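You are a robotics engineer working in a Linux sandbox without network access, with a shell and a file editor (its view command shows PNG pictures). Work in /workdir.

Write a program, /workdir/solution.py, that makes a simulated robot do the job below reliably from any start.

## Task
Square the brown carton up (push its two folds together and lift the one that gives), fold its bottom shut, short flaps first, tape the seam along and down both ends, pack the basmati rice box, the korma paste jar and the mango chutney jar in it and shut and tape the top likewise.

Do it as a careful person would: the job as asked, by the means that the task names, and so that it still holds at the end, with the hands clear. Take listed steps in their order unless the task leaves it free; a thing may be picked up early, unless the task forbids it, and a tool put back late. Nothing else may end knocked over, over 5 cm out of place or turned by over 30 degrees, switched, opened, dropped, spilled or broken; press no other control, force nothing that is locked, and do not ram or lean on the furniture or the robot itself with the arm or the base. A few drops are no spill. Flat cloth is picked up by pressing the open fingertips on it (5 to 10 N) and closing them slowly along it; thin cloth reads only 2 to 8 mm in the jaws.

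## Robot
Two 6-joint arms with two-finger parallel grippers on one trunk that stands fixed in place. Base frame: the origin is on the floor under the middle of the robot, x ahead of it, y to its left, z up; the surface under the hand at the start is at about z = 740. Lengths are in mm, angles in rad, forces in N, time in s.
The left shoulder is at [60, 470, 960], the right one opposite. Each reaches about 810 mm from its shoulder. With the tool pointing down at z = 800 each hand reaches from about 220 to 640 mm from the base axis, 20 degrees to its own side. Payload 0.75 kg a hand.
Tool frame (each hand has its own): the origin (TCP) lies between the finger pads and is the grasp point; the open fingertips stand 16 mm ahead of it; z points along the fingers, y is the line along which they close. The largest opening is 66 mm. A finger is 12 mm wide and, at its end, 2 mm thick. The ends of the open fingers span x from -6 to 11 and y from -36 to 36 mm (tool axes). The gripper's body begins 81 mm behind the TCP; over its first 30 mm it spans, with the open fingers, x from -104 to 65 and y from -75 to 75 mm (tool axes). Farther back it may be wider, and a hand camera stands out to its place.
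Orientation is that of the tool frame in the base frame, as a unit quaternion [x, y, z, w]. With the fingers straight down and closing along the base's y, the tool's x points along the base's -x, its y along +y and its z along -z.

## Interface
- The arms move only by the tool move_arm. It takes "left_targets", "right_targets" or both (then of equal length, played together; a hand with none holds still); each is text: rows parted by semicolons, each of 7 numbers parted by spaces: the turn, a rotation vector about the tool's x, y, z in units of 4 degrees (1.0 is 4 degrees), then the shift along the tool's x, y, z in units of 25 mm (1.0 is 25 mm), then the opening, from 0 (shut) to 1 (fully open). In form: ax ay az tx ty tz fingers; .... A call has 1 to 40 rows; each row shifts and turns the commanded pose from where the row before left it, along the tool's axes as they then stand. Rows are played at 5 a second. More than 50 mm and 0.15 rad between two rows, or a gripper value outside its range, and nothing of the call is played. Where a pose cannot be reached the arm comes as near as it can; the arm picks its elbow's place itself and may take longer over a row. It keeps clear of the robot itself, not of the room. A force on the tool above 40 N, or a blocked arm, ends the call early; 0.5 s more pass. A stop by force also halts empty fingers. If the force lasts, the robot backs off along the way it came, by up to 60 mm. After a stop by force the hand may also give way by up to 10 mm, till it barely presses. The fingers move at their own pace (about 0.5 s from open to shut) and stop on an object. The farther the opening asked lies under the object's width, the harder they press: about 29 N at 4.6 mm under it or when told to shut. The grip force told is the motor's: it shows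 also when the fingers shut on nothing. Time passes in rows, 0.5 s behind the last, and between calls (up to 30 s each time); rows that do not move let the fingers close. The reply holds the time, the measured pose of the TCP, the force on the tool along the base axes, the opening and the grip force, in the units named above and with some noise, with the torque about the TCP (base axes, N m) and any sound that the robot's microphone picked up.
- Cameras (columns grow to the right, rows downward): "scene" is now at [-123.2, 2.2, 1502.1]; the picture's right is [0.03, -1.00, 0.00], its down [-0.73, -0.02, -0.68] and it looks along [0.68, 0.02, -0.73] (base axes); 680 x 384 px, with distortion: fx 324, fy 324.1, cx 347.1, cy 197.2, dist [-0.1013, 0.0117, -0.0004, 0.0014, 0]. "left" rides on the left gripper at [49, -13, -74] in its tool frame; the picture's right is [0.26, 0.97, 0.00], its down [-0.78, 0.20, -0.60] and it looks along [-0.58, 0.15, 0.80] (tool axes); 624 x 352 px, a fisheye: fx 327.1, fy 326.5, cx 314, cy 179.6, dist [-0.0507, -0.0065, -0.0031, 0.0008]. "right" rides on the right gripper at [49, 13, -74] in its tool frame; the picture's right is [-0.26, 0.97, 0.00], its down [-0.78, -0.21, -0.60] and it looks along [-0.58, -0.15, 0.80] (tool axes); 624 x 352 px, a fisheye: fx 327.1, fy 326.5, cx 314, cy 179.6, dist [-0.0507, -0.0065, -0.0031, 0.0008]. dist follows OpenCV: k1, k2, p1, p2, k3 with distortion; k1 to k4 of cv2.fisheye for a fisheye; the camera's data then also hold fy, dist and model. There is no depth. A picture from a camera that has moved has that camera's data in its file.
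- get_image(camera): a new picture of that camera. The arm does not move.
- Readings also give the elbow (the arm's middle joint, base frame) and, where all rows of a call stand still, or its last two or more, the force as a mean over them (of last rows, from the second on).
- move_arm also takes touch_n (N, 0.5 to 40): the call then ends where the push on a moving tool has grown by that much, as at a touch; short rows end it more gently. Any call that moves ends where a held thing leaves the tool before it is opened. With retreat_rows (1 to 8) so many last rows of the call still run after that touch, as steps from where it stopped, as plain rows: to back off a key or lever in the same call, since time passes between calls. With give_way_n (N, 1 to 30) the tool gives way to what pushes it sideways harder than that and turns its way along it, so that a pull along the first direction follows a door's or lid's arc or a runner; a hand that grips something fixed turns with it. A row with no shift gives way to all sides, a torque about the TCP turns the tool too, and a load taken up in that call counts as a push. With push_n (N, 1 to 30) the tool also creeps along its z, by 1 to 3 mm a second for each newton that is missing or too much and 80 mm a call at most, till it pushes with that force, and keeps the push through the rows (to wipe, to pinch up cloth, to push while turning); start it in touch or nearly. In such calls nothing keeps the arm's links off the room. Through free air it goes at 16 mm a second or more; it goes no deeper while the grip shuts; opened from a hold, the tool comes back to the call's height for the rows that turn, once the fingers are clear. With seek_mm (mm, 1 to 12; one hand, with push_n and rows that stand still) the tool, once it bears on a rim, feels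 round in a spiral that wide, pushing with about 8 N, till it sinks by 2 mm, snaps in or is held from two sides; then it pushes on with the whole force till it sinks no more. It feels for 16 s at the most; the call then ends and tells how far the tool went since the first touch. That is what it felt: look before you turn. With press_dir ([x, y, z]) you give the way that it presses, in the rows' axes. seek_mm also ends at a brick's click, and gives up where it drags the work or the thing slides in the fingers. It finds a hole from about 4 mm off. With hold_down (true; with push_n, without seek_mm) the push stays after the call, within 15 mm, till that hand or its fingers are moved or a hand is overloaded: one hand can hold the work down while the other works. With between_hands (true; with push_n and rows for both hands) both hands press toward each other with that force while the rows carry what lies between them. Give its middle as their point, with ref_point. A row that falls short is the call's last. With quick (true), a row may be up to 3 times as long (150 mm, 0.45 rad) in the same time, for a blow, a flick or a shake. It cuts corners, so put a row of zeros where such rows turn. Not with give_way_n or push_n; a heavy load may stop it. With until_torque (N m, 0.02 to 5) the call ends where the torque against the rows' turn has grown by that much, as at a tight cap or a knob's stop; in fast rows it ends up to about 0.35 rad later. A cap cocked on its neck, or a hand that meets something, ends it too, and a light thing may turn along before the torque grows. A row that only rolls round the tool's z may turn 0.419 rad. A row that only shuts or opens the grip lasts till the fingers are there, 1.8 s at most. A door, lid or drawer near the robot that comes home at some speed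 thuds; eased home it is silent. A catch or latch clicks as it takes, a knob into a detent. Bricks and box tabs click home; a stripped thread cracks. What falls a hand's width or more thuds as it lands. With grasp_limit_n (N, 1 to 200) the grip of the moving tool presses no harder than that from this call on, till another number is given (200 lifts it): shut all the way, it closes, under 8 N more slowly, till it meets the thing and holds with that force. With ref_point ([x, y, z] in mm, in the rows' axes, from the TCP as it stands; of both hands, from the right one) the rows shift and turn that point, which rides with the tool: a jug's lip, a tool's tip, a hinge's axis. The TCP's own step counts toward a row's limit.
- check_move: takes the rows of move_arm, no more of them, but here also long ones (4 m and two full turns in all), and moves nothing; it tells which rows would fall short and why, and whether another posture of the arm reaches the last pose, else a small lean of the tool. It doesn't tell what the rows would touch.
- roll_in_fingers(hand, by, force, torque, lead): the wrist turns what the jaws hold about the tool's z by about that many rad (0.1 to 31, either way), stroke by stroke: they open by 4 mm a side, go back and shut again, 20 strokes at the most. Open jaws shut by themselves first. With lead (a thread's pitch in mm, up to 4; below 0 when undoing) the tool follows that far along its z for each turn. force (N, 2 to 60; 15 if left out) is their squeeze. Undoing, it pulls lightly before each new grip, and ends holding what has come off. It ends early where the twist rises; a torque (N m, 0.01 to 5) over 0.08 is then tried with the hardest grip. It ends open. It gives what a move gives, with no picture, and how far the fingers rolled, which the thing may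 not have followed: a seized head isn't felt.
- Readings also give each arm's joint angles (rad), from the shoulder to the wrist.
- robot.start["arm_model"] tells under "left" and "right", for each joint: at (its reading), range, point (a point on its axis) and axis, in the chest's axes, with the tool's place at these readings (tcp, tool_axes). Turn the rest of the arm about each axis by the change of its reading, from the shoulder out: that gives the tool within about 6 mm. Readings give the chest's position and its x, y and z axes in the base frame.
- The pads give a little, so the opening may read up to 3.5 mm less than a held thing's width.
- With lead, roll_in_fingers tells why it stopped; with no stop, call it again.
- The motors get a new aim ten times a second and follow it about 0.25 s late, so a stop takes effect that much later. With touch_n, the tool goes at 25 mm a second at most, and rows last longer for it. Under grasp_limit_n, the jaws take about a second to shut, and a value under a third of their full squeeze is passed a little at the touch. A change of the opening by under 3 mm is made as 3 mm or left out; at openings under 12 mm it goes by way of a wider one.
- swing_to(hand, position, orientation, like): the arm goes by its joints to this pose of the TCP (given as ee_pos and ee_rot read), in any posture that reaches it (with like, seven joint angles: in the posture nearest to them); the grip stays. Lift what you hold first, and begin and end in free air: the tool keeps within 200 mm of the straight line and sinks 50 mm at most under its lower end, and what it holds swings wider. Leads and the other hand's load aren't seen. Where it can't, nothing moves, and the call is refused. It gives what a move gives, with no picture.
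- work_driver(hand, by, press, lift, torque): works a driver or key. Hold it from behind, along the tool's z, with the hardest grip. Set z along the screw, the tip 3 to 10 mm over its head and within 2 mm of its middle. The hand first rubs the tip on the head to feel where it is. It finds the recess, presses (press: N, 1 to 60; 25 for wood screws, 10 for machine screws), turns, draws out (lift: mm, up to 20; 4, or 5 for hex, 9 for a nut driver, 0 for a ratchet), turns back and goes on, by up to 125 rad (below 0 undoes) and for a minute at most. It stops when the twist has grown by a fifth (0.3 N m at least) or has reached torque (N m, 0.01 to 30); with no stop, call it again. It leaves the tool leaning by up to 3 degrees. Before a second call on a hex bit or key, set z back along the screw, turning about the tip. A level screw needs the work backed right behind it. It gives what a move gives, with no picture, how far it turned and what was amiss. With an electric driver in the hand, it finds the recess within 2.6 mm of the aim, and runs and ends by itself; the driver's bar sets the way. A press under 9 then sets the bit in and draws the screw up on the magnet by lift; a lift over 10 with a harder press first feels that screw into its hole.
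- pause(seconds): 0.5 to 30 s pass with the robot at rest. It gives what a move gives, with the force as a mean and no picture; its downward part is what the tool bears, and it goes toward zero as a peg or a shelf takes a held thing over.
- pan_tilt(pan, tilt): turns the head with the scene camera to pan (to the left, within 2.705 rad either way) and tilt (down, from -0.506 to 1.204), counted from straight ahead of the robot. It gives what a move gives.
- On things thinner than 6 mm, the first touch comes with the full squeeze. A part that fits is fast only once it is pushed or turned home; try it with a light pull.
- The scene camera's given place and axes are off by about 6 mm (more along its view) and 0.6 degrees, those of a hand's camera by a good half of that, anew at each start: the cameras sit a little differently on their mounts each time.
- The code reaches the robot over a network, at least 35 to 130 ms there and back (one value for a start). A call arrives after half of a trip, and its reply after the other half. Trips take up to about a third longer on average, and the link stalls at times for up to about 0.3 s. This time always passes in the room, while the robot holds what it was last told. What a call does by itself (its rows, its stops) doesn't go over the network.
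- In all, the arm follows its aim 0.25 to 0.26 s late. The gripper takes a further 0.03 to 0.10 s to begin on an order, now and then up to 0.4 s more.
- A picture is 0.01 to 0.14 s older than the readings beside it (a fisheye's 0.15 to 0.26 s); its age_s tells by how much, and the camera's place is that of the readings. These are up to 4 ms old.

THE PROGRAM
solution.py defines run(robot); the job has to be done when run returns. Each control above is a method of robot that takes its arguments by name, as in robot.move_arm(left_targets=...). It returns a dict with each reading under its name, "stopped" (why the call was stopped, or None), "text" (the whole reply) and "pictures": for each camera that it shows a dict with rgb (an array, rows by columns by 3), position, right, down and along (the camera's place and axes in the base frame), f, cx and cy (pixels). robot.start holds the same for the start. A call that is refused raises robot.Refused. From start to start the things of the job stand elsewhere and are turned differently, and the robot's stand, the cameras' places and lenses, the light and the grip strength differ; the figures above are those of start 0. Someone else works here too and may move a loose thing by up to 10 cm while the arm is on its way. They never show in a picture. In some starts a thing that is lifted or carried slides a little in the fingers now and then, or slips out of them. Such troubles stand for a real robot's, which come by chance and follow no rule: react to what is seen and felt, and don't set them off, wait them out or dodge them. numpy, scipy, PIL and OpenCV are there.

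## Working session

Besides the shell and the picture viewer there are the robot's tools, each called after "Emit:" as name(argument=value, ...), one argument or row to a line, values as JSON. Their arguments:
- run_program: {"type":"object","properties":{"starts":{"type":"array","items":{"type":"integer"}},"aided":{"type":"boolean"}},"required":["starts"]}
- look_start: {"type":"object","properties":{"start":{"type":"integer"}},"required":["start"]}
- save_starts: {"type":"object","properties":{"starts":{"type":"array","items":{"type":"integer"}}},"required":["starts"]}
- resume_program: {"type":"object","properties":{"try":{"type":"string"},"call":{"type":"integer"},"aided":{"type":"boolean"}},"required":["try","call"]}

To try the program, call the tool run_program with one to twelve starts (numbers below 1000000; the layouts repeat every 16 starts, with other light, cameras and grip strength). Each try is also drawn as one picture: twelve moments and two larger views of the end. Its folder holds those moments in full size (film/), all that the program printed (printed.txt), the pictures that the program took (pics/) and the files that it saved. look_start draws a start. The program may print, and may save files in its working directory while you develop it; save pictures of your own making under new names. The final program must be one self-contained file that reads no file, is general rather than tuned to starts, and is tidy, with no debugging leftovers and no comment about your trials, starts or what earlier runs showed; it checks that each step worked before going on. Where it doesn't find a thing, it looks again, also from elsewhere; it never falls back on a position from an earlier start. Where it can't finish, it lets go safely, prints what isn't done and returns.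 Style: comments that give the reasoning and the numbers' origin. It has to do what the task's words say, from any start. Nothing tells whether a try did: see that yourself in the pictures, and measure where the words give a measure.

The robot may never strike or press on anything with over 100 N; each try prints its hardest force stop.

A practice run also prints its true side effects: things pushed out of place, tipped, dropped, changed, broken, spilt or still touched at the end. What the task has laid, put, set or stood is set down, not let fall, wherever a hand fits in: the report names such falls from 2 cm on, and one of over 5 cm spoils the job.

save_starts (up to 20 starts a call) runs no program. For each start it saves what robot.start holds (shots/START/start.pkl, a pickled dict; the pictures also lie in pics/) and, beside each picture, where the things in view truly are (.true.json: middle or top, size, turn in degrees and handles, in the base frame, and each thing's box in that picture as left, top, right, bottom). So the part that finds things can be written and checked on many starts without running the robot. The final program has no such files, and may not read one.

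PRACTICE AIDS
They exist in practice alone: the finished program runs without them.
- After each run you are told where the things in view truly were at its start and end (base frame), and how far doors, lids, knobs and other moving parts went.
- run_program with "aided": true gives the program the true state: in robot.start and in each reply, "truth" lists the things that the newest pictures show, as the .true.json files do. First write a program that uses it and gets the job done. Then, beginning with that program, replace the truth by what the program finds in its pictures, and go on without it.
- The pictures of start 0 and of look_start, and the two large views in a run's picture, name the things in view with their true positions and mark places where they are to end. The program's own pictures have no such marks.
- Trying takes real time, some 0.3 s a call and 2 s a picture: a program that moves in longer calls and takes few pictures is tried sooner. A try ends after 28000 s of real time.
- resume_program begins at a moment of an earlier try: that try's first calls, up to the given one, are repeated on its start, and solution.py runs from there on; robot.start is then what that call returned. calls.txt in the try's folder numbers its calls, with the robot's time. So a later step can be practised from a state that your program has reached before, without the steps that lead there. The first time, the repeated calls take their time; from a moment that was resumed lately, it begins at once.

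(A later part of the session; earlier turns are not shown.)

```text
truly, at the start (base frame, mm): brown carton middle [437.0, -145.0, 742.0], turned -89.0 degrees; basmati rice box middle [556.0, 176.0, 773.0], turned -138.0 degrees; brown carton inside top [392.0, -146.0, 818.0], turned -89.0 degrees; korma paste jar middle [387.0, 24.0, 773.0], turned 79.0 degrees; mango chutney jar middle [299.0, 35.0, 773.0], turned 11.0 degrees; lid middle [387.0, 24.0, 802.0], turned 79.0 degrees; lid middle [299.0, 35.0, 802.0], turned 11.0 degrees; gold star middle [445.0, 245.0, 777.0], turned -90.0 degrees; red candle middle [532.0, 273.0, 773.0], turned 90.0 degrees; brown carton left wall middle [436.0, -110.0, 748.0], turned to 2.0 degrees (shut 90.0, open 0.0); brown carton left bottom flap middle [352.0, -111.0, 748.0], turned to 0.0 degrees (shut 90.0, open 0.0); wooden bead middle [380.0, 306.0, 752.0], turned 90.0 degrees; white candle middle [577.0, 273.0, 773.0], turned 90.0 degrees; brown carton left top flap middle [521.0, -108.0, 748.0], turned to 0.0 degrees (shut 90.0, open 0.0); brown carton front bottom flap middle [348.0, -146.0, 742.0], turned to 0.0 degrees (shut 90.0, open 0.0); white candle middle [532.0, 318.0, 773.0], turned 90.0 degrees
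truly, at the end (base frame, mm): brown carton middle [386.0, 15.0, 792.0], turned -31.0 degrees; wooden bead middle [380.0, 430.0, 752.0], turned 90.0 degrees; wooden bead middle [380.0, 368.0, 752.0], turned 90.0 degrees; wooden bead middle [442.0, 399.0, 752.0], turned 90.0 degrees; wooden bead middle [380.0, 306.0, 752.0], turned 90.0 degrees; wooden bead middle [442.0, 337.0, 752.0], turned 90.0 degrees; red candle middle [532.0, 408.0, 773.0], turned 90.0 degrees; red tree stand middle [485.0, 610.0, 855.0], turned -90.0 degrees; white candle middle [532.0, 363.0, 773.0], turned 90.0 degrees; gold star middle [445.0, 245.0, 777.0], turned -90.0 degrees; white candle middle [532.0, 318.0, 773.0], turned 90.0 degrees; red candle middle [577.0, 408.0, 773.0], turned 90.0 degrees; red candle middle [577.0, 363.0, 773.0], turned 90.0 degrees; red candle middle [532.0, 273.0, 773.0], turned 90.0 degrees; red tape gun middle [555.0, -595.0, 769.0], turned 8.0 degrees; candle holder middle [555.0, 340.0, 748.0], turned -90.0 degrees
truly, parts that move: brown carton left wall turns from 90 (shut) to 0 (open) degrees: 2 at the start, 2 to 135 on the way, 88.3 at the end; brown carton left bottom flap turns from 90 (shut) to 0 (open) degrees: 0 at the start, 0 to 150.9 on the way, 89.9 at the end; brown carton left top flap turns from 90 (shut) to 0 (open) degrees: 0 at the start, -71.7 to 109.2 on the way, 90 at the end; brown carton front bottom flap turns from 90 (shut) to 0 (open) degrees: 0 at the start, 0 to 90.6 on the way, 90 at the end; brown carton back bottom flap turns from 90 (shut) to 0 (open) degrees: 0 at the start, -2.8 to 90.6 on the way, 90 at the end; brown carton back wall turns from 90 (shut) to 0 (open) degrees: 178 at the start, 45 to 178 on the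 way, 91.7 at the end; brown carton front top flap turns from 90 (shut) to 0 (open) degrees: 0 at the start, -72.6 to 90.4 on the way, 90.3 at the end; brown carton back top flap turns from 90 (shut) to 0 (open) degrees: 0 at the start, -78.8 to 90.4 on the way, 90.2 at the end

start 176: the program ran to its end; ended at 1073 s after 500 calls; force stops 0; side effects: none; picture: runs/178_start176/film.png
truly, at the start (base frame, mm): brown carton middle [404.0, -145.0, 742.0], turned -99.0 degrees; basmati rice box middle [599.0, 146.0, 773.0], turned 169.0 degrees; brown carton inside top [360.0, -138.0, 818.0], turned -99.0 degrees; korma paste jar middle [384.0, 104.0, 773.0], turned -155.0 degrees; mango chutney jar middle [480.0, 38.0, 773.0], turned 110.0 degrees; lid middle [384.0, 104.0, 802.0], turned -155.0 degrees; lid middle [480.0, 38.0, 802.0], turned 110.0 degrees; gold star middle [445.0, 295.0, 777.0], turned -90.0 degrees; wooden bead middle [380.0, 356.0, 752.0], turned 90.0 degrees; red candle middle [532.0, 323.0, 773.0], turned 90.0 degrees; white candle middle [577.0, 323.0, 773.0], turned 90.0 degrees; wooden bead middle [442.0, 387.0, 752.0], turned 90.0 degrees; white candle middle [532.0, 368.0, 773.0], turned 90.0 degrees; brown carton left bottom flap middle [326.0, -97.0, 748.0], turned to 0.0 degrees (shut 90.0, open 0.0); brown carton left wall middle [410.0, -111.0, 748.0], turned to 2.0 degrees (shut 90.0, open 0.0); wooden bead middle [380.0, 418.0, 752.0], turned 90.0 degrees
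truly, at the end (base frame, mm): brown carton middle [383.0, 14.0, 792.0], turned -30.0 degrees; wooden bead middle [380.0, 480.0, 752.0], turned 90.0 degrees; wooden bead middle [380.0, 418.0, 752.0], turned 90.0 degrees; wooden bead middle [380.0, 356.0, 752.0], turned 90.0 degrees; wooden bead middle [442.0, 449.0, 752.0], turned 90.0 degrees; red tape gun middle [448.0, -520.0, 769.0], turned 2.0 degrees; wooden bead middle [442.0, 387.0, 752.0], turned 90.0 degrees; gold star middle [445.0, 295.0, 777.0], turned -90.0 degrees; red candle middle [532.0, 458.0, 773.0], turned 90.0 degrees; white candle middle [532.0, 413.0, 773.0], turned 90.0 degrees; white candle middle [532.0, 368.0, 773.0], turned 90.0 degrees; red tree stand middle [485.0, 660.0, 855.0], turned -90.0 degrees; red candle middle [532.0, 323.0, 773.0], turned 90.0 degrees; red candle middle [577.0, 458.0, 773.0], turned 90.0 degrees; red candle middle [577.0, 413.0, 773.0], turned 90.0 degrees; candle holder middle [555.0, 390.0, 748.0], turned -90.0 degrees
truly, parts that move: brown carton left bottom flap turns from 90 (shut) to 0 (open) degrees: 0 at the start, 0 to 150.3 on the way, 89.7 at the end; brown carton left wall turns from 90 (shut) to 0 (open) degrees: 2 at the start, 2 to 135 on the way, 88 at the end; brown carton front bottom flap turns from 90 (shut) to 0 (open) degrees: 0 at the start, 0 to 90.5 on the way, 90 at the end; brown carton back bottom flap turns from 90 (shut) to 0 (open) degrees: 0 at the start, -3.2 to 90.6 on the way, 90 at the end; brown carton back wall turns from 90 (shut) to 0 (open) degrees: 178 at the start, 45 to 178 on the way, 92 at the end; brown carton left top flap turns from 90 (shut) to 0 (open) degrees: 0 at the start, -72.1 to 109.9 on the way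, 90 at the end; brown carton back top flap turns from 90 (shut) to 0 (open) degrees: 0 at the start, -78 to 90.4 on the way, 90.2 at the end; brown carton front top flap turns from 90 (shut) to 0 (open) degrees: 0 at the start, -73.2 to 90.3 on the way, 90.3 at the end

start 177: the program ran to its end; ended at 1091 s after 507 calls; force stops 0; side effects: none; picture: runs/178_start177/film.png
truly, at the start (base frame, mm): brown carton middle [393.0, -140.0, 742.0], turned -100.0 degrees; basmati rice box middle [548.0, 122.0, 773.0], turned -7.0 degrees; brown carton inside top [349.0, -133.0, 818.0], turned -100.0 degrees; korma paste jar middle [419.0, 52.0, 773.0], turned 98.0 degrees; mango chutney jar middle [389.0, 157.0, 773.0], turned 29.0 degrees; lid middle [389.0, 157.0, 802.0], turned 29.0 degrees; lid middle [419.0, 52.0, 802.0], turned 98.0 degrees; brown carton left bottom flap middle [315.0, -92.0, 748.0], turned to 0.0 degrees (shut 90.0, open 0.0); brown carton front bottom flap middle [305.0, -126.0, 742.0], turned to 0.0 degrees (shut 90.0, open 0.0); brown carton left wall middle [399.0, -106.0, 748.0], turned to 2.0 degrees (shut 90.0, open 0.0); brown carton back bottom flap middle [280.0, -273.0, 751.0], turned to 0.0 degrees (shut 90.0, open 0.0); brown carton back wall middle [368.0, -288.0, 751.0], turned to 178.0 degrees (shut 90.0, open 0.0); brown carton left top flap middle [482.0, -120.0, 748.0], turned to 0.0 degrees (shut 90.0, open 0.0); brown carton front top flap middle [480.0, -155.0, 742.0], turned to 0.0 degrees (shut 90.0, open 0.0); brown carton back top flap middle [455.0, -303.0, 751.0], turned to 0.0 degrees (shut 90.0, open 0.0); gold star middle [395.0, 345.0, 777.0], turned -90.0 degrees
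truly, at the end (base frame, mm): brown carton middle [388.0, 15.0, 792.0], turned -31.0 degrees; wooden bead middle [330.0, 468.0, 752.0], turned 90.0 degrees; wooden bead middle [330.0, 530.0, 752.0], turned 90.0 degrees; wooden bead middle [330.0, 406.0, 752.0], turned 90.0 degrees; wooden bead middle [392.0, 499.0, 752.0], turned 90.0 degrees; wooden bead middle [392.0, 437.0, 752.0], turned 90.0 degrees; red tape gun middle [427.0, -510.0, 769.0], turned 10.0 degrees; gold star middle [395.0, 345.0, 777.0], turned -90.0 degrees; white candle middle [482.0, 463.0, 773.0], turned 90.0 degrees; red candle middle [482.0, 508.0, 773.0], turned 90.0 degrees; white candle middle [482.0, 418.0, 773.0], turned 90.0 degrees; red candle middle [482.0, 373.0, 773.0], turned 90.0 degrees; red candle middle [527.0, 463.0, 773.0], turned 90.0 degrees; red candle middle [527.0, 508.0, 773.0], turned 90.0 degrees; white candle middle [527.0, 418.0, 773.0], turned 90.0 degrees; candle holder middle [505.0, 440.0, 748.0], turned -90.0 degrees
truly, parts that move: brown carton left bottom flap turns from 90 (shut) to 0 (open) degrees: 0 at the start, 0 to 149.3 on the way, 89.7 at the end; brown carton front bottom flap turns from 90 (shut) to 0 (open) degrees: 0 at the start, -2.2 to 90.5 on the way, 90 at the end; brown carton left wall turns from 90 (shut) to 0 (open) degrees: 2 at the start, 2 to 135 on the way, 89.3 at the end; brown carton back bottom flap turns from 90 (shut) to 0 (open) degrees: 0 at the start, -2.6 to 90.5 on the way, 90 at the end; brown carton back wall turns from 90 (shut) to 0 (open) degrees: 178 at the start, 45 to 178 on the way, 90.7 at the end; brown carton left top flap turns from 90 (shut) to 0 (open) degrees: 0 at the start, -71.8 to 108.9 on the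 way, 90 at the end; brown carton front top flap turns from 90 (shut) to 0 (open) degrees: 0 at the start, -73.3 to 90.4 on the way, 90.3 at the end; brown carton back top flap turns from 90 (shut) to 0 (open) degrees: 0 at the start, -80.1 to 90.7 on the way, 90.2 at the end

start 178: the program ran to its end; ended at 1089 s after 488 calls; force stops 0; side effects: none; picture: runs/178_start178/film.png
truly, at the start (base frame, mm): brown carton middle [401.0, -248.0, 742.0], turned -102.0 degrees; basmati rice box middle [400.0, 42.0, 773.0], turned 103.0 degrees; brown carton inside top [357.0, -239.0, 818.0], turned -102.0 degrees; korma paste jar middle [312.0, 194.0, 773.0], turned 125.0 degrees; mango chutney jar middle [545.0, 93.0, 773.0], turned -130.0 degrees; lid middle [312.0, 194.0, 802.0], turned 125.0 degrees; brown carton left bottom flap middle [325.0, -196.0, 748.0], turned to 0.0 degrees (shut 90.0, open 0.0); brown carton front bottom flap middle [314.0, -229.0, 742.0], turned to 0.0 degrees (shut 90.0, open 0.0); brown carton left wall middle [408.0, -214.0, 748.0], turned to 2.0 degrees (shut 90.0, open 0.0); gold star middle [395.0, 245.0, 777.0], turned -90.0 degrees; lid middle [545.0, 93.0, 802.0], turned -130.0 degrees; brown carton back bottom flap middle [282.0, -376.0, 751.0], turned to 0.0 degrees (shut 90.0, open 0.0); brown carton left top flap middle [491.0, -232.0, 748.0], turned to 0.0 degrees (shut 90.0, open 0.0); brown carton front top flap middle [487.0, -267.0, 742.0], turned to 0.0 degrees (shut 90.0, open 0.0); wooden bead middle [330.0, 306.0, 752.0], turned 90.0 degrees; brown carton back wall middle [369.0, -395.0, 751.0], turned to 178.0 degrees (shut 90.0, open 0.0)
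truly, at the end (base frame, mm): brown carton middle [397.0, 9.0, 792.0], turned -31.0 degrees; wooden bead middle [330.0, 430.0, 752.0], turned 90.0 degrees; wooden bead middle [330.0, 368.0, 752.0], turned 90.0 degrees; wooden bead middle [392.0, 399.0, 752.0], turned 90.0 degrees; red candle middle [482.0, 408.0, 773.0], turned 90.0 degrees; wooden bead middle [392.0, 337.0, 752.0], turned 90.0 degrees; wooden bead middle [330.0, 306.0, 752.0], turned 90.0 degrees; white candle middle [482.0, 363.0, 773.0], turned 90.0 degrees; red tree stand middle [435.0, 610.0, 855.0], turned -90.0 degrees; red candle middle [527.0, 408.0, 773.0], turned 90.0 degrees; white candle middle [482.0, 318.0, 773.0], turned 90.0 degrees; red tape gun middle [461.0, -617.0, 769.0], turned 9.0 degrees; gold star middle [395.0, 244.0, 777.0], turned -89.0 degrees; red candle middle [527.0, 363.0, 773.0], turned 90.0 degrees; red candle middle [482.0, 273.0, 773.0], turned 90.0 degrees; candle holder middle [505.0, 340.0, 748.0], turned -90.0 degrees
truly, parts that move: brown carton left bottom flap turns from 90 (shut) to 0 (open) degrees: 0 at the start, -0.4 to 149.8 on the way, 89.9 at the end; brown carton front bottom flap turns from 90 (shut) to 0 (open) degrees: 0 at the start, -3 to 90.5 on the way, 90 at the end; brown carton left wall turns from 90 (shut) to 0 (open) degrees: 2 at the start, 2 to 135 on the way, 88 at the end; brown carton back bottom flap turns from 90 (shut) to 0 (open) degrees: 0 at the start, -3 to 90.5 on the way, 90 at the end; brown carton left top flap turns from 90 (shut) to 0 (open) degrees: 0 at the start, -74.6 to 108 on the way, 90 at the end; brown carton front top flap turns from 90 (shut) to 0 (open) degrees: 0 at the start, -71.4 to 90.3 on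 the way, 90.3 at the end; brown carton back wall turns from 90 (shut) to 0 (open) degrees: 178 at the start, 45 to 178 on the way, 92 at the end; brown carton back top flap turns from 90 (shut) to 0 (open) degrees: 0 at the start, -81.7 to 90.4 on the way, 90.2 at the end

start 179: the program ran to its end; ended at 1013 s after 454 calls; force stops 0; side effects: none; picture: runs/178_start179/film.png
truly, at the start (base frame, mm): brown carton middle [445.0, -55.0, 742.0], turned -90.0 degrees; basmati rice box middle [561.0, 149.0, 773.0], turned 129.0 degrees; brown carton inside top [400.0, -55.0, 818.0], turned -90.0 degrees; korma paste jar middle [395.0, 218.0, 773.0], turned 142.0 degrees; mango chutney jar middle [500.0, 273.0, 773.0], turned -144.0 degrees; lid middle [395.0, 218.0, 802.0], turned 142.0 degrees; lid middle [500.0, 273.0, 802.0], turned -144.0 degrees; brown carton left bottom flap middle [360.0, -20.0, 748.0], turned to 0.0 degrees (shut 90.0, open 0.0); brown carton front bottom flap middle [356.0, -55.0, 742.0], turned to 0.0 degrees (shut 90.0, open 0.0); gold star middle [445.0, 395.0, 777.0], turned -90.0 degrees; brown carton back bottom flap middle [356.0, -205.0, 751.0], turned to 0.0 degrees (shut 90.0, open 0.0); brown carton left wall middle [445.0, -20.0, 748.0], turned to 2.0 degrees (shut 90.0, open 0.0); wooden bead middle [380.0, 456.0, 752.0], turned 90.0 degrees; red candle middle [532.0, 423.0, 773.0], turned 90.0 degrees; brown carton back wall middle [445.0, -205.0, 751.0], turned to 178.0 degrees (shut 90.0, open 0.0); wooden bead middle [442.0, 487.0, 752.0], turned 90.0 degrees
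truly, at the end (base frame, mm): brown carton middle [394.0, 11.0, 792.0], turned -33.0 degrees; wooden bead middle [380.0, 456.0, 752.0], turned 90.0 degrees; wooden bead middle [380.0, 518.0, 752.0], turned 90.0 degrees; gold star middle [445.0, 395.0, 777.0], turned -90.0 degrees; wooden bead middle [380.0, 580.0, 752.0], turned 90.0 degrees; wooden bead middle [442.0, 487.0, 752.0], turned 90.0 degrees; wooden bead middle [442.0, 549.0, 752.0], turned 90.0 degrees; red tape gun middle [458.0, -470.0, 769.0], turned 10.0 degrees; white candle middle [532.0, 468.0, 773.0], turned 90.0 degrees; red candle middle [532.0, 423.0, 773.0], turned 90.0 degrees; white candle middle [532.0, 513.0, 773.0], turned 90.0 degrees; red candle middle [532.0, 558.0, 773.0], turned 90.0 degrees; white candle middle [577.0, 468.0, 773.0], turned 90.0 degrees; white candle middle [577.0, 423.0, 773.0], turned 90.0 degrees; red candle middle [577.0, 513.0, 773.0], turned 90.0 degrees; candle holder middle [555.0, 490.0, 748.0], turned -90.0 degrees
truly, parts that move: brown carton left bottom flap turns from 90 (shut) to 0 (open) degrees: 0 at the start, -0.6 to 149.8 on the way, 89.8 at the end; brown carton front bottom flap turns from 90 (shut) to 0 (open) degrees: 0 at the start, -0.7 to 90.5 on the way, 90 at the end; brown carton back bottom flap turns from 90 (shut) to 0 (open) degrees: 0 at the start, -3.1 to 90.5 on the way, 90 at the end; brown carton left wall turns from 90 (shut) to 0 (open) degrees: 2 at the start, 2 to 135 on the way, 87.4 at the end; brown carton back wall turns from 90 (shut) to 0 (open) degrees: 178 at the start, 45 to 178 on the way, 92.6 at the end; brown carton left top flap turns from 90 (shut) to 0 (open) degrees: 0 at the start, -76.4 to 109.9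 on the way, 90 at the end; brown carton front top flap turns from 90 (shut) to 0 (open) degrees: 0 at the start, -74.5 to 90.3 on the way, 90.3 at the end; brown carton back top flap turns from 90 (shut) to 0 (open) degrees: 0 at the start, -79.5 to 90.4 on the way, 90.2 at the end

start 180: the program ran to its end; ended at 1070 s after 484 calls; force stops 0; side effects: none; picture: runs/178_start180/film.png
truly, at the start (base frame, mm): brown carton middle [416.0, -123.0, 742.0], turned -95.0 degrees; basmati rice box middle [576.0, 154.0, 773.0], turned -12.0 degrees; brown carton inside top [372.0, -120.0, 818.0], turned -95.0 degrees; korma paste jar middle [304.0, 58.0, 773.0], turned 22.0 degrees; mango chutney jar middle [403.0, 205.0, 773.0], turned -109.0 degrees; lid middle [304.0, 58.0, 802.0], turned 22.0 degrees; lid middle [403.0, 205.0, 802.0], turned -109.0 degrees; brown carton left bottom flap middle [335.0, -81.0, 748.0], turned to 0.0 degrees (shut 90.0, open 0.0); brown carton front bottom flap middle [328.0, -116.0, 742.0], turned to 0.0 degrees (shut 90.0, open 0.0); brown carton left wall middle [419.0, -89.0, 748.0], turned to 2.0 degrees (shut 90.0, open 0.0); gold star middle [395.0, 345.0, 777.0], turned -90.0 degrees; brown carton back bottom flap middle [314.0, -265.0, 751.0], turned to 0.0 degrees (shut 90.0, open 0.0); brown carton left top flap middle [504.0, -96.0, 748.0], turned to 0.0 degrees (shut 90.0, open 0.0); brown carton back wall middle [403.0, -273.0, 751.0], turned to 178.0 degrees (shut 90.0, open 0.0); brown carton front top flap middle [504.0, -131.0, 742.0], turned to 0.0 degrees (shut 90.0, open 0.0); red candle middle [482.0, 373.0, 773.0], turned 90.0 degrees
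truly, at the end (base frame, mm): brown carton middle [396.0, 12.0, 792.0], turned -33.0 degrees; wooden bead middle [330.0, 468.0, 752.0], turned 90.0 degrees; wooden bead middle [330.0, 406.0, 752.0], turned 90.0 degrees; wooden bead middle [330.0, 530.0, 752.0], turned 90.0 degrees; wooden bead middle [392.0, 437.0, 752.0], turned 90.0 degrees; red tape gun middle [411.0, -516.0, 769.0], turned 11.0 degrees; wooden bead middle [392.0, 499.0, 752.0], turned 90.0 degrees; gold star middle [395.0, 345.0, 777.0], turned -90.0 degrees; white candle middle [482.0, 463.0, 773.0], turned 90.0 degrees; red candle middle [482.0, 508.0, 773.0], turned 90.0 degrees; white candle middle [482.0, 418.0, 773.0], turned 90.0 degrees; red candle middle [482.0, 373.0, 773.0], turned 90.0 degrees; red candle middle [527.0, 463.0, 773.0], turned 90.0 degrees; red candle middle [527.0, 508.0, 773.0], turned 90.0 degrees; white candle middle [527.0, 418.0, 773.0], turned 90.0 degrees; candle holder middle [505.0, 440.0, 748.0], turned -90.0 degrees
truly, parts that move: brown carton left bottom flap turns from 90 (shut) to 0 (open) degrees: 0 at the start, 0 to 150 on the way, 90 at the end; brown carton front bottom flap turns from 90 (shut) to 0 (open) degrees: 0 at the start, -0.4 to 90.5 on the way, 90 at the end; brown carton left wall turns from 90 (shut) to 0 (open) degrees: 2 at the start, 2 to 135 on the way, 87.4 at the end; brown carton back bottom flap turns from 90 (shut) to 0 (open) degrees: 0 at the start, -3 to 90.5 on the way, 90 at the end; brown carton left top flap turns from 90 (shut) to 0 (open) degrees: 0 at the start, -72.9 to 112.1 on the way, 90 at the end; brown carton back wall turns from 90 (shut) to 0 (open) degrees: 178 at the start, 45 to 178 on the way,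 92.6 at the end; brown carton front top flap turns from 90 (shut) to 0 (open) degrees: 0 at the start, -64.5 to 90.3 on the way, 90.3 at the end; brown carton back top flap turns from 90 (shut) to 0 (open) degrees: 0 at the start, -81.4 to 90.4 on the way, 90.2 at the end

start 181: the program ran to its end; ended at 1283 s after 570 calls; force stops 1, the hardest at 40 N; side effects: none; picture: runs/178_start181/film.png
truly, at the start (base frame, mm): brown carton middle [477.0, -84.0, 742.0], turned -108.0 degrees; basmati rice box middle [664.0, 201.0, 773.0], turned -175.0 degrees; brown carton inside top [435.0, -70.0, 818.0], turned -108.0 degrees; korma paste jar middle [383.0, 107.0, 773.0], turned -79.0 degrees; mango chutney jar middle [548.0, 132.0, 773.0], turned 138.0 degrees; lid middle [383.0, 107.0, 802.0], turned -79.0 degrees; brown carton front bottom flap middle [393.0, -57.0, 742.0], turned to 0.0 degrees (shut 90.0, open 0.0); brown carton back bottom flap middle [347.0, -200.0, 751.0], turned to 0.0 degrees (shut 90.0, open 0.0); brown carton left bottom flap middle [407.0, -25.0, 748.0], turned to 0.0 degrees (shut 90.0, open 0.0); brown carton back wall middle [432.0, -227.0, 751.0], turned to 178.0 degrees (shut 90.0, open 0.0); brown carton left wall middle [488.0, -50.0, 748.0], turned to 2.0 degrees (shut 90.0, open 0.0); brown carton front top flap middle [562.0, -111.0, 742.0], turned to 0.0 degrees (shut 90.0, open 0.0); brown carton left top flap middle [569.0, -76.0, 748.0], turned to 0.0 degrees (shut 90.0, open 0.0); brown carton back top flap middle [517.0, -253.0, 751.0], turned to 0.0 degrees (shut 90.0, open 0.0); lid middle [548.0, 132.0, 802.0], turned 138.0 degrees; gold star middle [495.0, 345.0, 777.0], turned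 -90.0 degrees
truly, at the end (base frame, mm): brown carton middle [394.0, 9.0, 792.0], turned -33.0 degrees; wooden bead middle [430.0, 468.0, 752.0], turned 90.0 degrees; wooden bead middle [430.0, 406.0, 752.0], turned 90.0 degrees; wooden bead middle [430.0, 530.0, 752.0], turned 90.0 degrees; wooden bead middle [492.0, 437.0, 752.0], turned 90.0 degrees; wooden bead middle [492.0, 499.0, 752.0], turned 90.0 degrees; gold star middle [495.0, 345.0, 777.0], turned -90.0 degrees; red tape gun middle [504.0, -503.0, 769.0], turned 20.0 degrees; white candle middle [582.0, 463.0, 773.0], turned 90.0 degrees; red candle middle [582.0, 508.0, 773.0], turned 90.0 degrees; white candle middle [582.0, 418.0, 773.0], turned 90.0 degrees; red candle middle [582.0, 373.0, 773.0], turned 90.0 degrees; red candle middle [627.0, 463.0, 773.0], turned 90.0 degrees; candle holder middle [605.0, 440.0, 748.0], turned -90.0 degrees; red candle middle [627.0, 508.0, 773.0], turned 90.0 degrees; white candle middle [627.0, 418.0, 773.0], turned 90.0 degrees
truly, parts that move: brown carton front bottom flap turns from 90 (shut) to 0 (open) degrees: 0 at the start, -1.5 to 90.5 on the way, 90 at the end; brown carton back bottom flap turns from 90 (shut) to 0 (open) degrees: 0 at the start, -6.6 to 90.5 on the way, 90 at the end; brown carton left bottom flap turns from 90 (shut) to 0 (open) degrees: 0 at the start, 0 to 150.4 on the way, 89.9 at the end; brown carton back wall turns from 90 (shut) to 0 (open) degrees: 178 at the start, 45 to 178 on the way, 92.6 at the end; brown carton left wall turns from 90 (shut) to 0 (open) degrees: 2 at the start, 2 to 135 on the way, 87.4 at the end; brown carton front top flap turns from 90 (shut) to 0 (open) degrees: 0 at the start, -65.3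 to 90.3 on the way, 90.3 at the end; brown carton left top flap turns from 90 (shut) to 0 (open) degrees: 0 at the start, -71.5 to 110.5 on the way, 90 at the end; brown carton back top flap turns from 90 (shut) to 0 (open) degrees: 0 at the start, -79.2 to 90.4 on the way, 90.2 at the end

start 182: the program ran to its end; ended at 1031 s after 464 calls; force stops 0; side effects: none; picture: runs/178_start182/film.png
truly, at the start (base frame, mm): brown carton middle [445.0, -205.0, 742.0], turned -90.0 degrees; basmati rice box middle [490.0, -28.0, 773.0], turned -100.0 degrees; brown carton inside top [400.0, -205.0, 818.0], turned -90.0 degrees; korma paste jar middle [604.0, 99.0, 773.0], turned 142.0 degrees; mango chutney jar middle [493.0, 167.0, 773.0], turned 62.0 degrees; lid middle [493.0, 167.0, 802.0], turned 62.0 degrees; brown carton back wall middle [445.0, -355.0, 751.0], turned to 178.0 degrees (shut 90.0, open 0.0); brown carton back bottom flap middle [356.0, -355.0, 751.0], turned to 0.0 degrees (shut 90.0, open 0.0); gold star middle [445.0, 245.0, 777.0], turned -90.0 degrees; brown carton front bottom flap middle [356.0, -205.0, 742.0], turned to 0.0 degrees (shut 90.0, open 0.0); brown carton left wall middle [445.0, -170.0, 748.0], turned to 2.0 degrees (shut 90.0, open 0.0); brown carton back top flap middle [534.0, -355.0, 751.0], turned to 0.0 degrees (shut 90.0, open 0.0); brown carton left bottom flap middle [360.0, -170.0, 748.0], turned to 0.0 degrees (shut 90.0, open 0.0); brown carton front top flap middle [534.0, -205.0, 742.0], turned to 0.0 degrees (shut 90.0, open 0.0); brown carton left top flap middle [530.0, -170.0, 748.0], turned to 0.0 degrees (shut 90.0, open 0.0); wooden bead middle [380.0, 306.0, 752.0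], turned 90.0 degrees
truly, at the end (base frame, mm): brown carton middle [387.0, 15.0, 792.0], turned -31.0 degrees; wooden bead middle [380.0, 430.0, 752.0], turned 90.0 degrees; wooden bead middle [380.0, 368.0, 752.0], turned 90.0 degrees; wooden bead middle [442.0, 399.0, 752.0], turned 90.0 degrees; wooden bead middle [380.0, 306.0, 752.0], turned 90.0 degrees; wooden bead middle [442.0, 337.0, 752.0], turned 90.0 degrees; red tape gun middle [458.0, -621.0, 769.0], turned 10.0 degrees; red candle middle [532.0, 408.0, 773.0], turned 90.0 degrees; red tree stand middle [485.0, 610.0, 855.0], turned -90.0 degrees; white candle middle [532.0, 363.0, 773.0], turned 90.0 degrees; gold star middle [445.0, 245.0, 777.0], turned -90.0 degrees; white candle middle [532.0, 318.0, 773.0], turned 90.0 degrees; red candle middle [577.0, 408.0, 773.0], turned 90.0 degrees; red candle middle [577.0, 363.0, 773.0], turned 90.0 degrees; red candle middle [532.0, 273.0, 773.0], turned 90.0 degrees; candle holder middle [555.0, 340.0, 748.0], turned -90.0 degrees
truly, parts that move: brown carton back wall turns from 90 (shut) to 0 (open) degrees: 178 at the start, 45 to 178 on the way, 91.7 at the end; brown carton back bottom flap turns from 90 (shut) to 0 (open) degrees: 0 at the start, -2.6 to 90.5 on the way, 90 at the end; brown carton front bottom flap turns from 90 (shut) to 0 (open) degrees: 0 at the start, -0.7 to 90.5 on the way, 90 at the end; brown carton left wall turns from 90 (shut) to 0 (open) degrees: 2 at the start, 2 to 135 on the way, 88.3 at the end; brown carton back top flap turns from 90 (shut) to 0 (open) degrees: 0 at the start, -77.9 to 90.4 on the way, 90.2 at the end; brown carton left bottom flap turns from 90 (shut) to 0 (open) degrees: 0 at the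 start, 0 to 149.7 on the way, 89.7 at the end; brown carton front top flap turns from 90 (shut) to 0 (open) degrees: 0 at the start, -76.8 to 90.4 on the way, 90.3 at the end; brown carton left top flap turns from 90 (shut) to 0 (open) degrees: 0 at the start, -73.4 to 110.5 on the way, 90 at the end

start 183: the program ran to its end; ended at 1056 s after 500 calls; force stops 0; side effects: none; picture: runs/178_start183/film.png
truly, at the start (base frame, mm): brown carton middle [395.0, -205.0, 742.0], turned -90.0 degrees; basmati rice box middle [560.0, 41.0, 773.0], turned 42.0 degrees; brown carton inside top [350.0, -205.0, 818.0], turned -90.0 degrees; korma paste jar middle [353.0, 42.0, 773.0], turned 1.0 degrees; mango chutney jar middle [447.0, 156.0, 773.0], turned -149.0 degrees; lid middle [353.0, 42.0, 802.0], turned 1.0 degrees; lid middle [447.0, 156.0, 802.0], turned -149.0 degrees; brown carton left wall middle [395.0, -170.0, 748.0], turned to 2.0 degrees (shut 90.0, open 0.0); brown carton left bottom flap middle [310.0, -170.0, 748.0], turned to 0.0 degrees (shut 90.0, open 0.0); brown carton front bottom flap middle [306.0, -205.0, 742.0], turned to 0.0 degrees (shut 90.0, open 0.0); brown carton left top flap middle [480.0, -170.0, 748.0], turned to 0.0 degrees (shut 90.0, open 0.0); gold star middle [395.0, 245.0, 777.0], turned -90.0 degrees; brown carton front top flap middle [484.0, -205.0, 742.0], turned to 0.0 degrees (shut 90.0, open 0.0); brown carton back wall middle [395.0, -355.0, 751.0], turned to 178.0 degrees (shut 90.0, open 0.0); brown carton back bottom flap middle [306.0, -355.0, 751.0], turned to 0.0 degrees (shut 90.0, open 0.0); brown carton back top flap middle [484.0, -355.0, 751.0], turned to 0.0 degrees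 (shut 90.0, open 0.0)
truly, at the end (base frame, mm): brown carton middle [387.0, 16.0, 792.0], turned -30.0 degrees; wooden bead middle [330.0, 430.0, 752.0], turned 90.0 degrees; wooden bead middle [330.0, 368.0, 752.0], turned 90.0 degrees; wooden bead middle [392.0, 399.0, 752.0], turned 90.0 degrees; wooden bead middle [392.0, 337.0, 752.0], turned 90.0 degrees; red tape gun middle [403.0, -615.0, 769.0], turned 10.0 degrees; red candle middle [483.0, 408.0, 773.0], turned 90.0 degrees; wooden bead middle [330.0, 306.0, 752.0], turned 90.0 degrees; red tree stand middle [435.0, 610.0, 855.0], turned -90.0 degrees; white candle middle [483.0, 363.0, 773.0], turned 90.0 degrees; red candle middle [528.0, 409.0, 773.0], turned 90.0 degrees; white candle middle [483.0, 318.0, 773.0], turned 90.0 degrees; gold star middle [395.0, 245.0, 777.0], turned -90.0 degrees; red candle middle [528.0, 363.0, 773.0], turned 90.0 degrees; red candle middle [483.0, 273.0, 773.0], turned 90.0 degrees; candle holder middle [505.0, 341.0, 748.0], turned -90.0 degrees
truly, parts that move: brown carton left wall turns from 90 (shut) to 0 (open) degrees: 2 at the start, 2 to 135 on the way, 88.7 at the end; brown carton left bottom flap turns from 90 (shut) to 0 (open) degrees: 0 at the start, 0 to 150 on the way, 89.7 at the end; brown carton front bottom flap turns from 90 (shut) to 0 (open) degrees: 0 at the start, 0 to 90.5 on the way, 90 at the end; brown carton left top flap turns from 90 (shut) to 0 (open) degrees: 0 at the start, -71.8 to 108.9 on the way, 90 at the end; brown carton front top flap turns from 90 (shut) to 0 (open) degrees: 0 at the start, -75.9 to 90.4 on the way, 90.3 at the end; brown carton back wall turns from 90 (shut) to 0 (open) degrees: 178 at the start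, 45 to 178 on the way, 91.3 at the end; brown carton back bottom flap turns from 90 (shut) to 0 (open) degrees: 0 at the start, -2.7 to 90.5 on the way, 90 at the end; brown carton back top flap turns from 90 (shut) to 0 (open) degrees: 0 at the start, -78.2 to 90.5 on the way, 90.2 at the end
```

```bash
cd /workdir; ./st
```

```text
## 178_start162 1:calibrate 2:room 3:right_good 4:room 5:room 6:fetch 7:fetch 8:open_up 9:stand_up 10:short 11:long 12:tape 13:g 14:ok 15:tip_over 16:set_upright 17:splay 18:pack 19:pack 20:pack 21:top 22:tape 23:g 24:ok done 
   [4] carton EYE-OFF [ -5.6 -12.7] -0.2
!! [45] the rice box is not under the hand :: good_under_hand:1186 < pick:1436 < make_room:1600
## 178_start173 1:calibrate 2:room 3:fetch 4:open_up 5:stand_up 6:short 7:long 8:tape 9:g 10:ok 11:tip_over 12:set_upright 13:splay 14:pack 15:pack 16:pack 17:top 18:tape 19:g 20:ok done 
## 178_start174 1:calibrate 2:room 3:room 4:room 5:fetch 6:open_up 7:stand_up 8:short 9:long 10:tape 11:g 12:ok 13:tip_over 14:set_upright 15:splay 16:pack 17:pack 18:pack 19:top 20:tape 21:g 22:ok done 
   [4] carton EYE-OFF [-10.4  13.2] 0.3
## 178_start175 1:calibrate 2:room 3:room 4:room 5:fetch 6:open_up 7:stand_up 8:short 9:long 10:tape 11:g 12:ok 13:tip_over 14:set_upright 15:splay 16:pack 17:pack 18:pack 19:top 20:tape 21:g 22:ok done 
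## 178_start176 1:calibrate 2:room 3:room 4:room 5:fetch 6:fetch 7:open_up 8:stand_up 9:short 10:long 11:tape 12:g 13:ok 14:tip_over 15:set_upright 16:splay 17:pack 18:pack 19:pack 20:top 21:tape 22:g 23:ok done 
## 178_start177 1:calibrate 2:room 3:room 4:room 5:fetch 6:fetch 7:open_up 8:stand_up 9:short 10:long 11:tape 12:g 13:ok 14:tip_over 15:set_upright 16:splay 17:pack 18:pack 19:pack 20:top 21:tape 22:g 23:ok done 
   [4] carton EYE-OFF [13.4  1.9] 0.8
## 178_start178 1:calibrate 2:room 3:room 4:fetch 5:fetch 6:open_up 7:stand_up 8:short 9:long 10:tape 11:g 12:ok 13:tip_over 14:splay 15:pack 16:pack 17:pack 18:top 19:tape 20:g 21:ok done 
!! [267] the carton is not between the fingertips :: through:2261 < tip_over:2285
## 178_start179 1:calibrate 2:room 3:fetch 4:open_up 5:stand_up 6:short 7:long 8:tape 9:g 10:ok 11:tip_over 12:set_upright 13:splay 14:pack 15:pack 16:pack 17:top 18:tape 19:g 20:ok done 
## 178_start180 1:calibrate 2:room 3:room 4:fetch 5:open_up 6:stand_up 7:short 8:long 9:tape 10:g 11:ok 12:tip_over 13:splay 14:pack 15:pack 16:pack 17:top 18:tape 19:g 20:ok done 
   [4] carton EYE-OFF [-12.5   1.7] -0.1
!! [270] the carton is not between the fingertips :: through:2261 < tip_over:2285
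## 178_start181 1:calibrate 2:room 3:room 4:room 5:fetch 6:fetch 7:fetch 8:open_up 9:stand_up 10:short 11:long 12:short 13:long 14:tape 15:g 16:ok 17:tip_over 18:set_upright 19:splay 20:pack 21:pack 22:pack 23:top 24:tape 25:g 26:ok done 
   [121] carton EYE-OFF [  53.5 -181.3] 75.1
!! [230] row 15 (right hand):  40 N :: fold_long_bottom:1943
## 178_start182 1:calibrate 2:room 3:room 4:fetch 5:open_up 6:stand_up 7:short 8:long 9:tape 10:g 11:ok 12:tip_over 13:set_upright 14:splay 15:pack 16:pack 17:pack 18:top 19:tape 20:g 21:ok done 
   [4] carton EYE-OFF [ 9.4 14.5] 0.3
## 178_start183 1:calibrate 2:room 3:right_good 4:right_good 5:room 6:room 7:fetch 8:open_up 9:stand_up 10:short 11:long 12:tape 13:g 14:ok 15:tip_over 16:set_upright 17:splay 18:pack 19:pack 20:pack 21:top 22:tape 23:g 24:ok done 
   [4] carton EYE-OFF [-16.5   3.5] -0.1
!! [50] row 8 (left hand): the held thing left the tool :: put:1461 < make_room:1613
```

```bash
cd /workdir && cp -r src bak/src178 && wc -l src/* && cat bld && ls runs | tail -5
```

```text
   106 src/a_head.py
   286 src/b_arms.py
    52 src/c_model.py
    82 src/d1_camera.py
   109 src/d1_check.py
   275 src/d2_things.py
   187 src/d3_carton.py
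   142 src/d4_eyes.py
  1086 src/e_job.py
  2325 total
#!/usr/bin/env python3
# bld [stop=step] [patience=N] [last=N] [loud=step:level,...] [from=run@call] [x=extra.py] [final]
import sys,glob,os,py_compile
a=dict(x.split('=',1) if '=' in x else (x,1) for x in sys.argv[1:])
src=''.join(open(f).read() for f in sorted(glob.glob('/workdir/src/*.py')))
if 'final' not in a:
    res=None
    if 'from' in a:
        res=[(os.path.basename(sorted(glob.glob(f'/workdir/runs/{r}*'))[0]),int(c)) for r,c in (x.split('@') for x in a['from'].split(','))]
    loud={k:int(v) for k,v in (x.split(':') for x in a.get('loud','').split(',') if x)}
    src+=f"\nRESUME={res!r}; STOP={a.get('stop')!r}; PATIENCE={int(a.get('patience',3))}; LAST={int(a.get('last',99))}; LOUD={loud!r}\n"+open('/workdir/dev/over.py').read()
    if 'x' in a: src+=open(a['x']).read()
open('/workdir/solution.py','w').write(src); py_compile.compile('/workdir/solution.py',doraise=True)
178_start179
178_start180
178_start181
178_start182
178_start183
```

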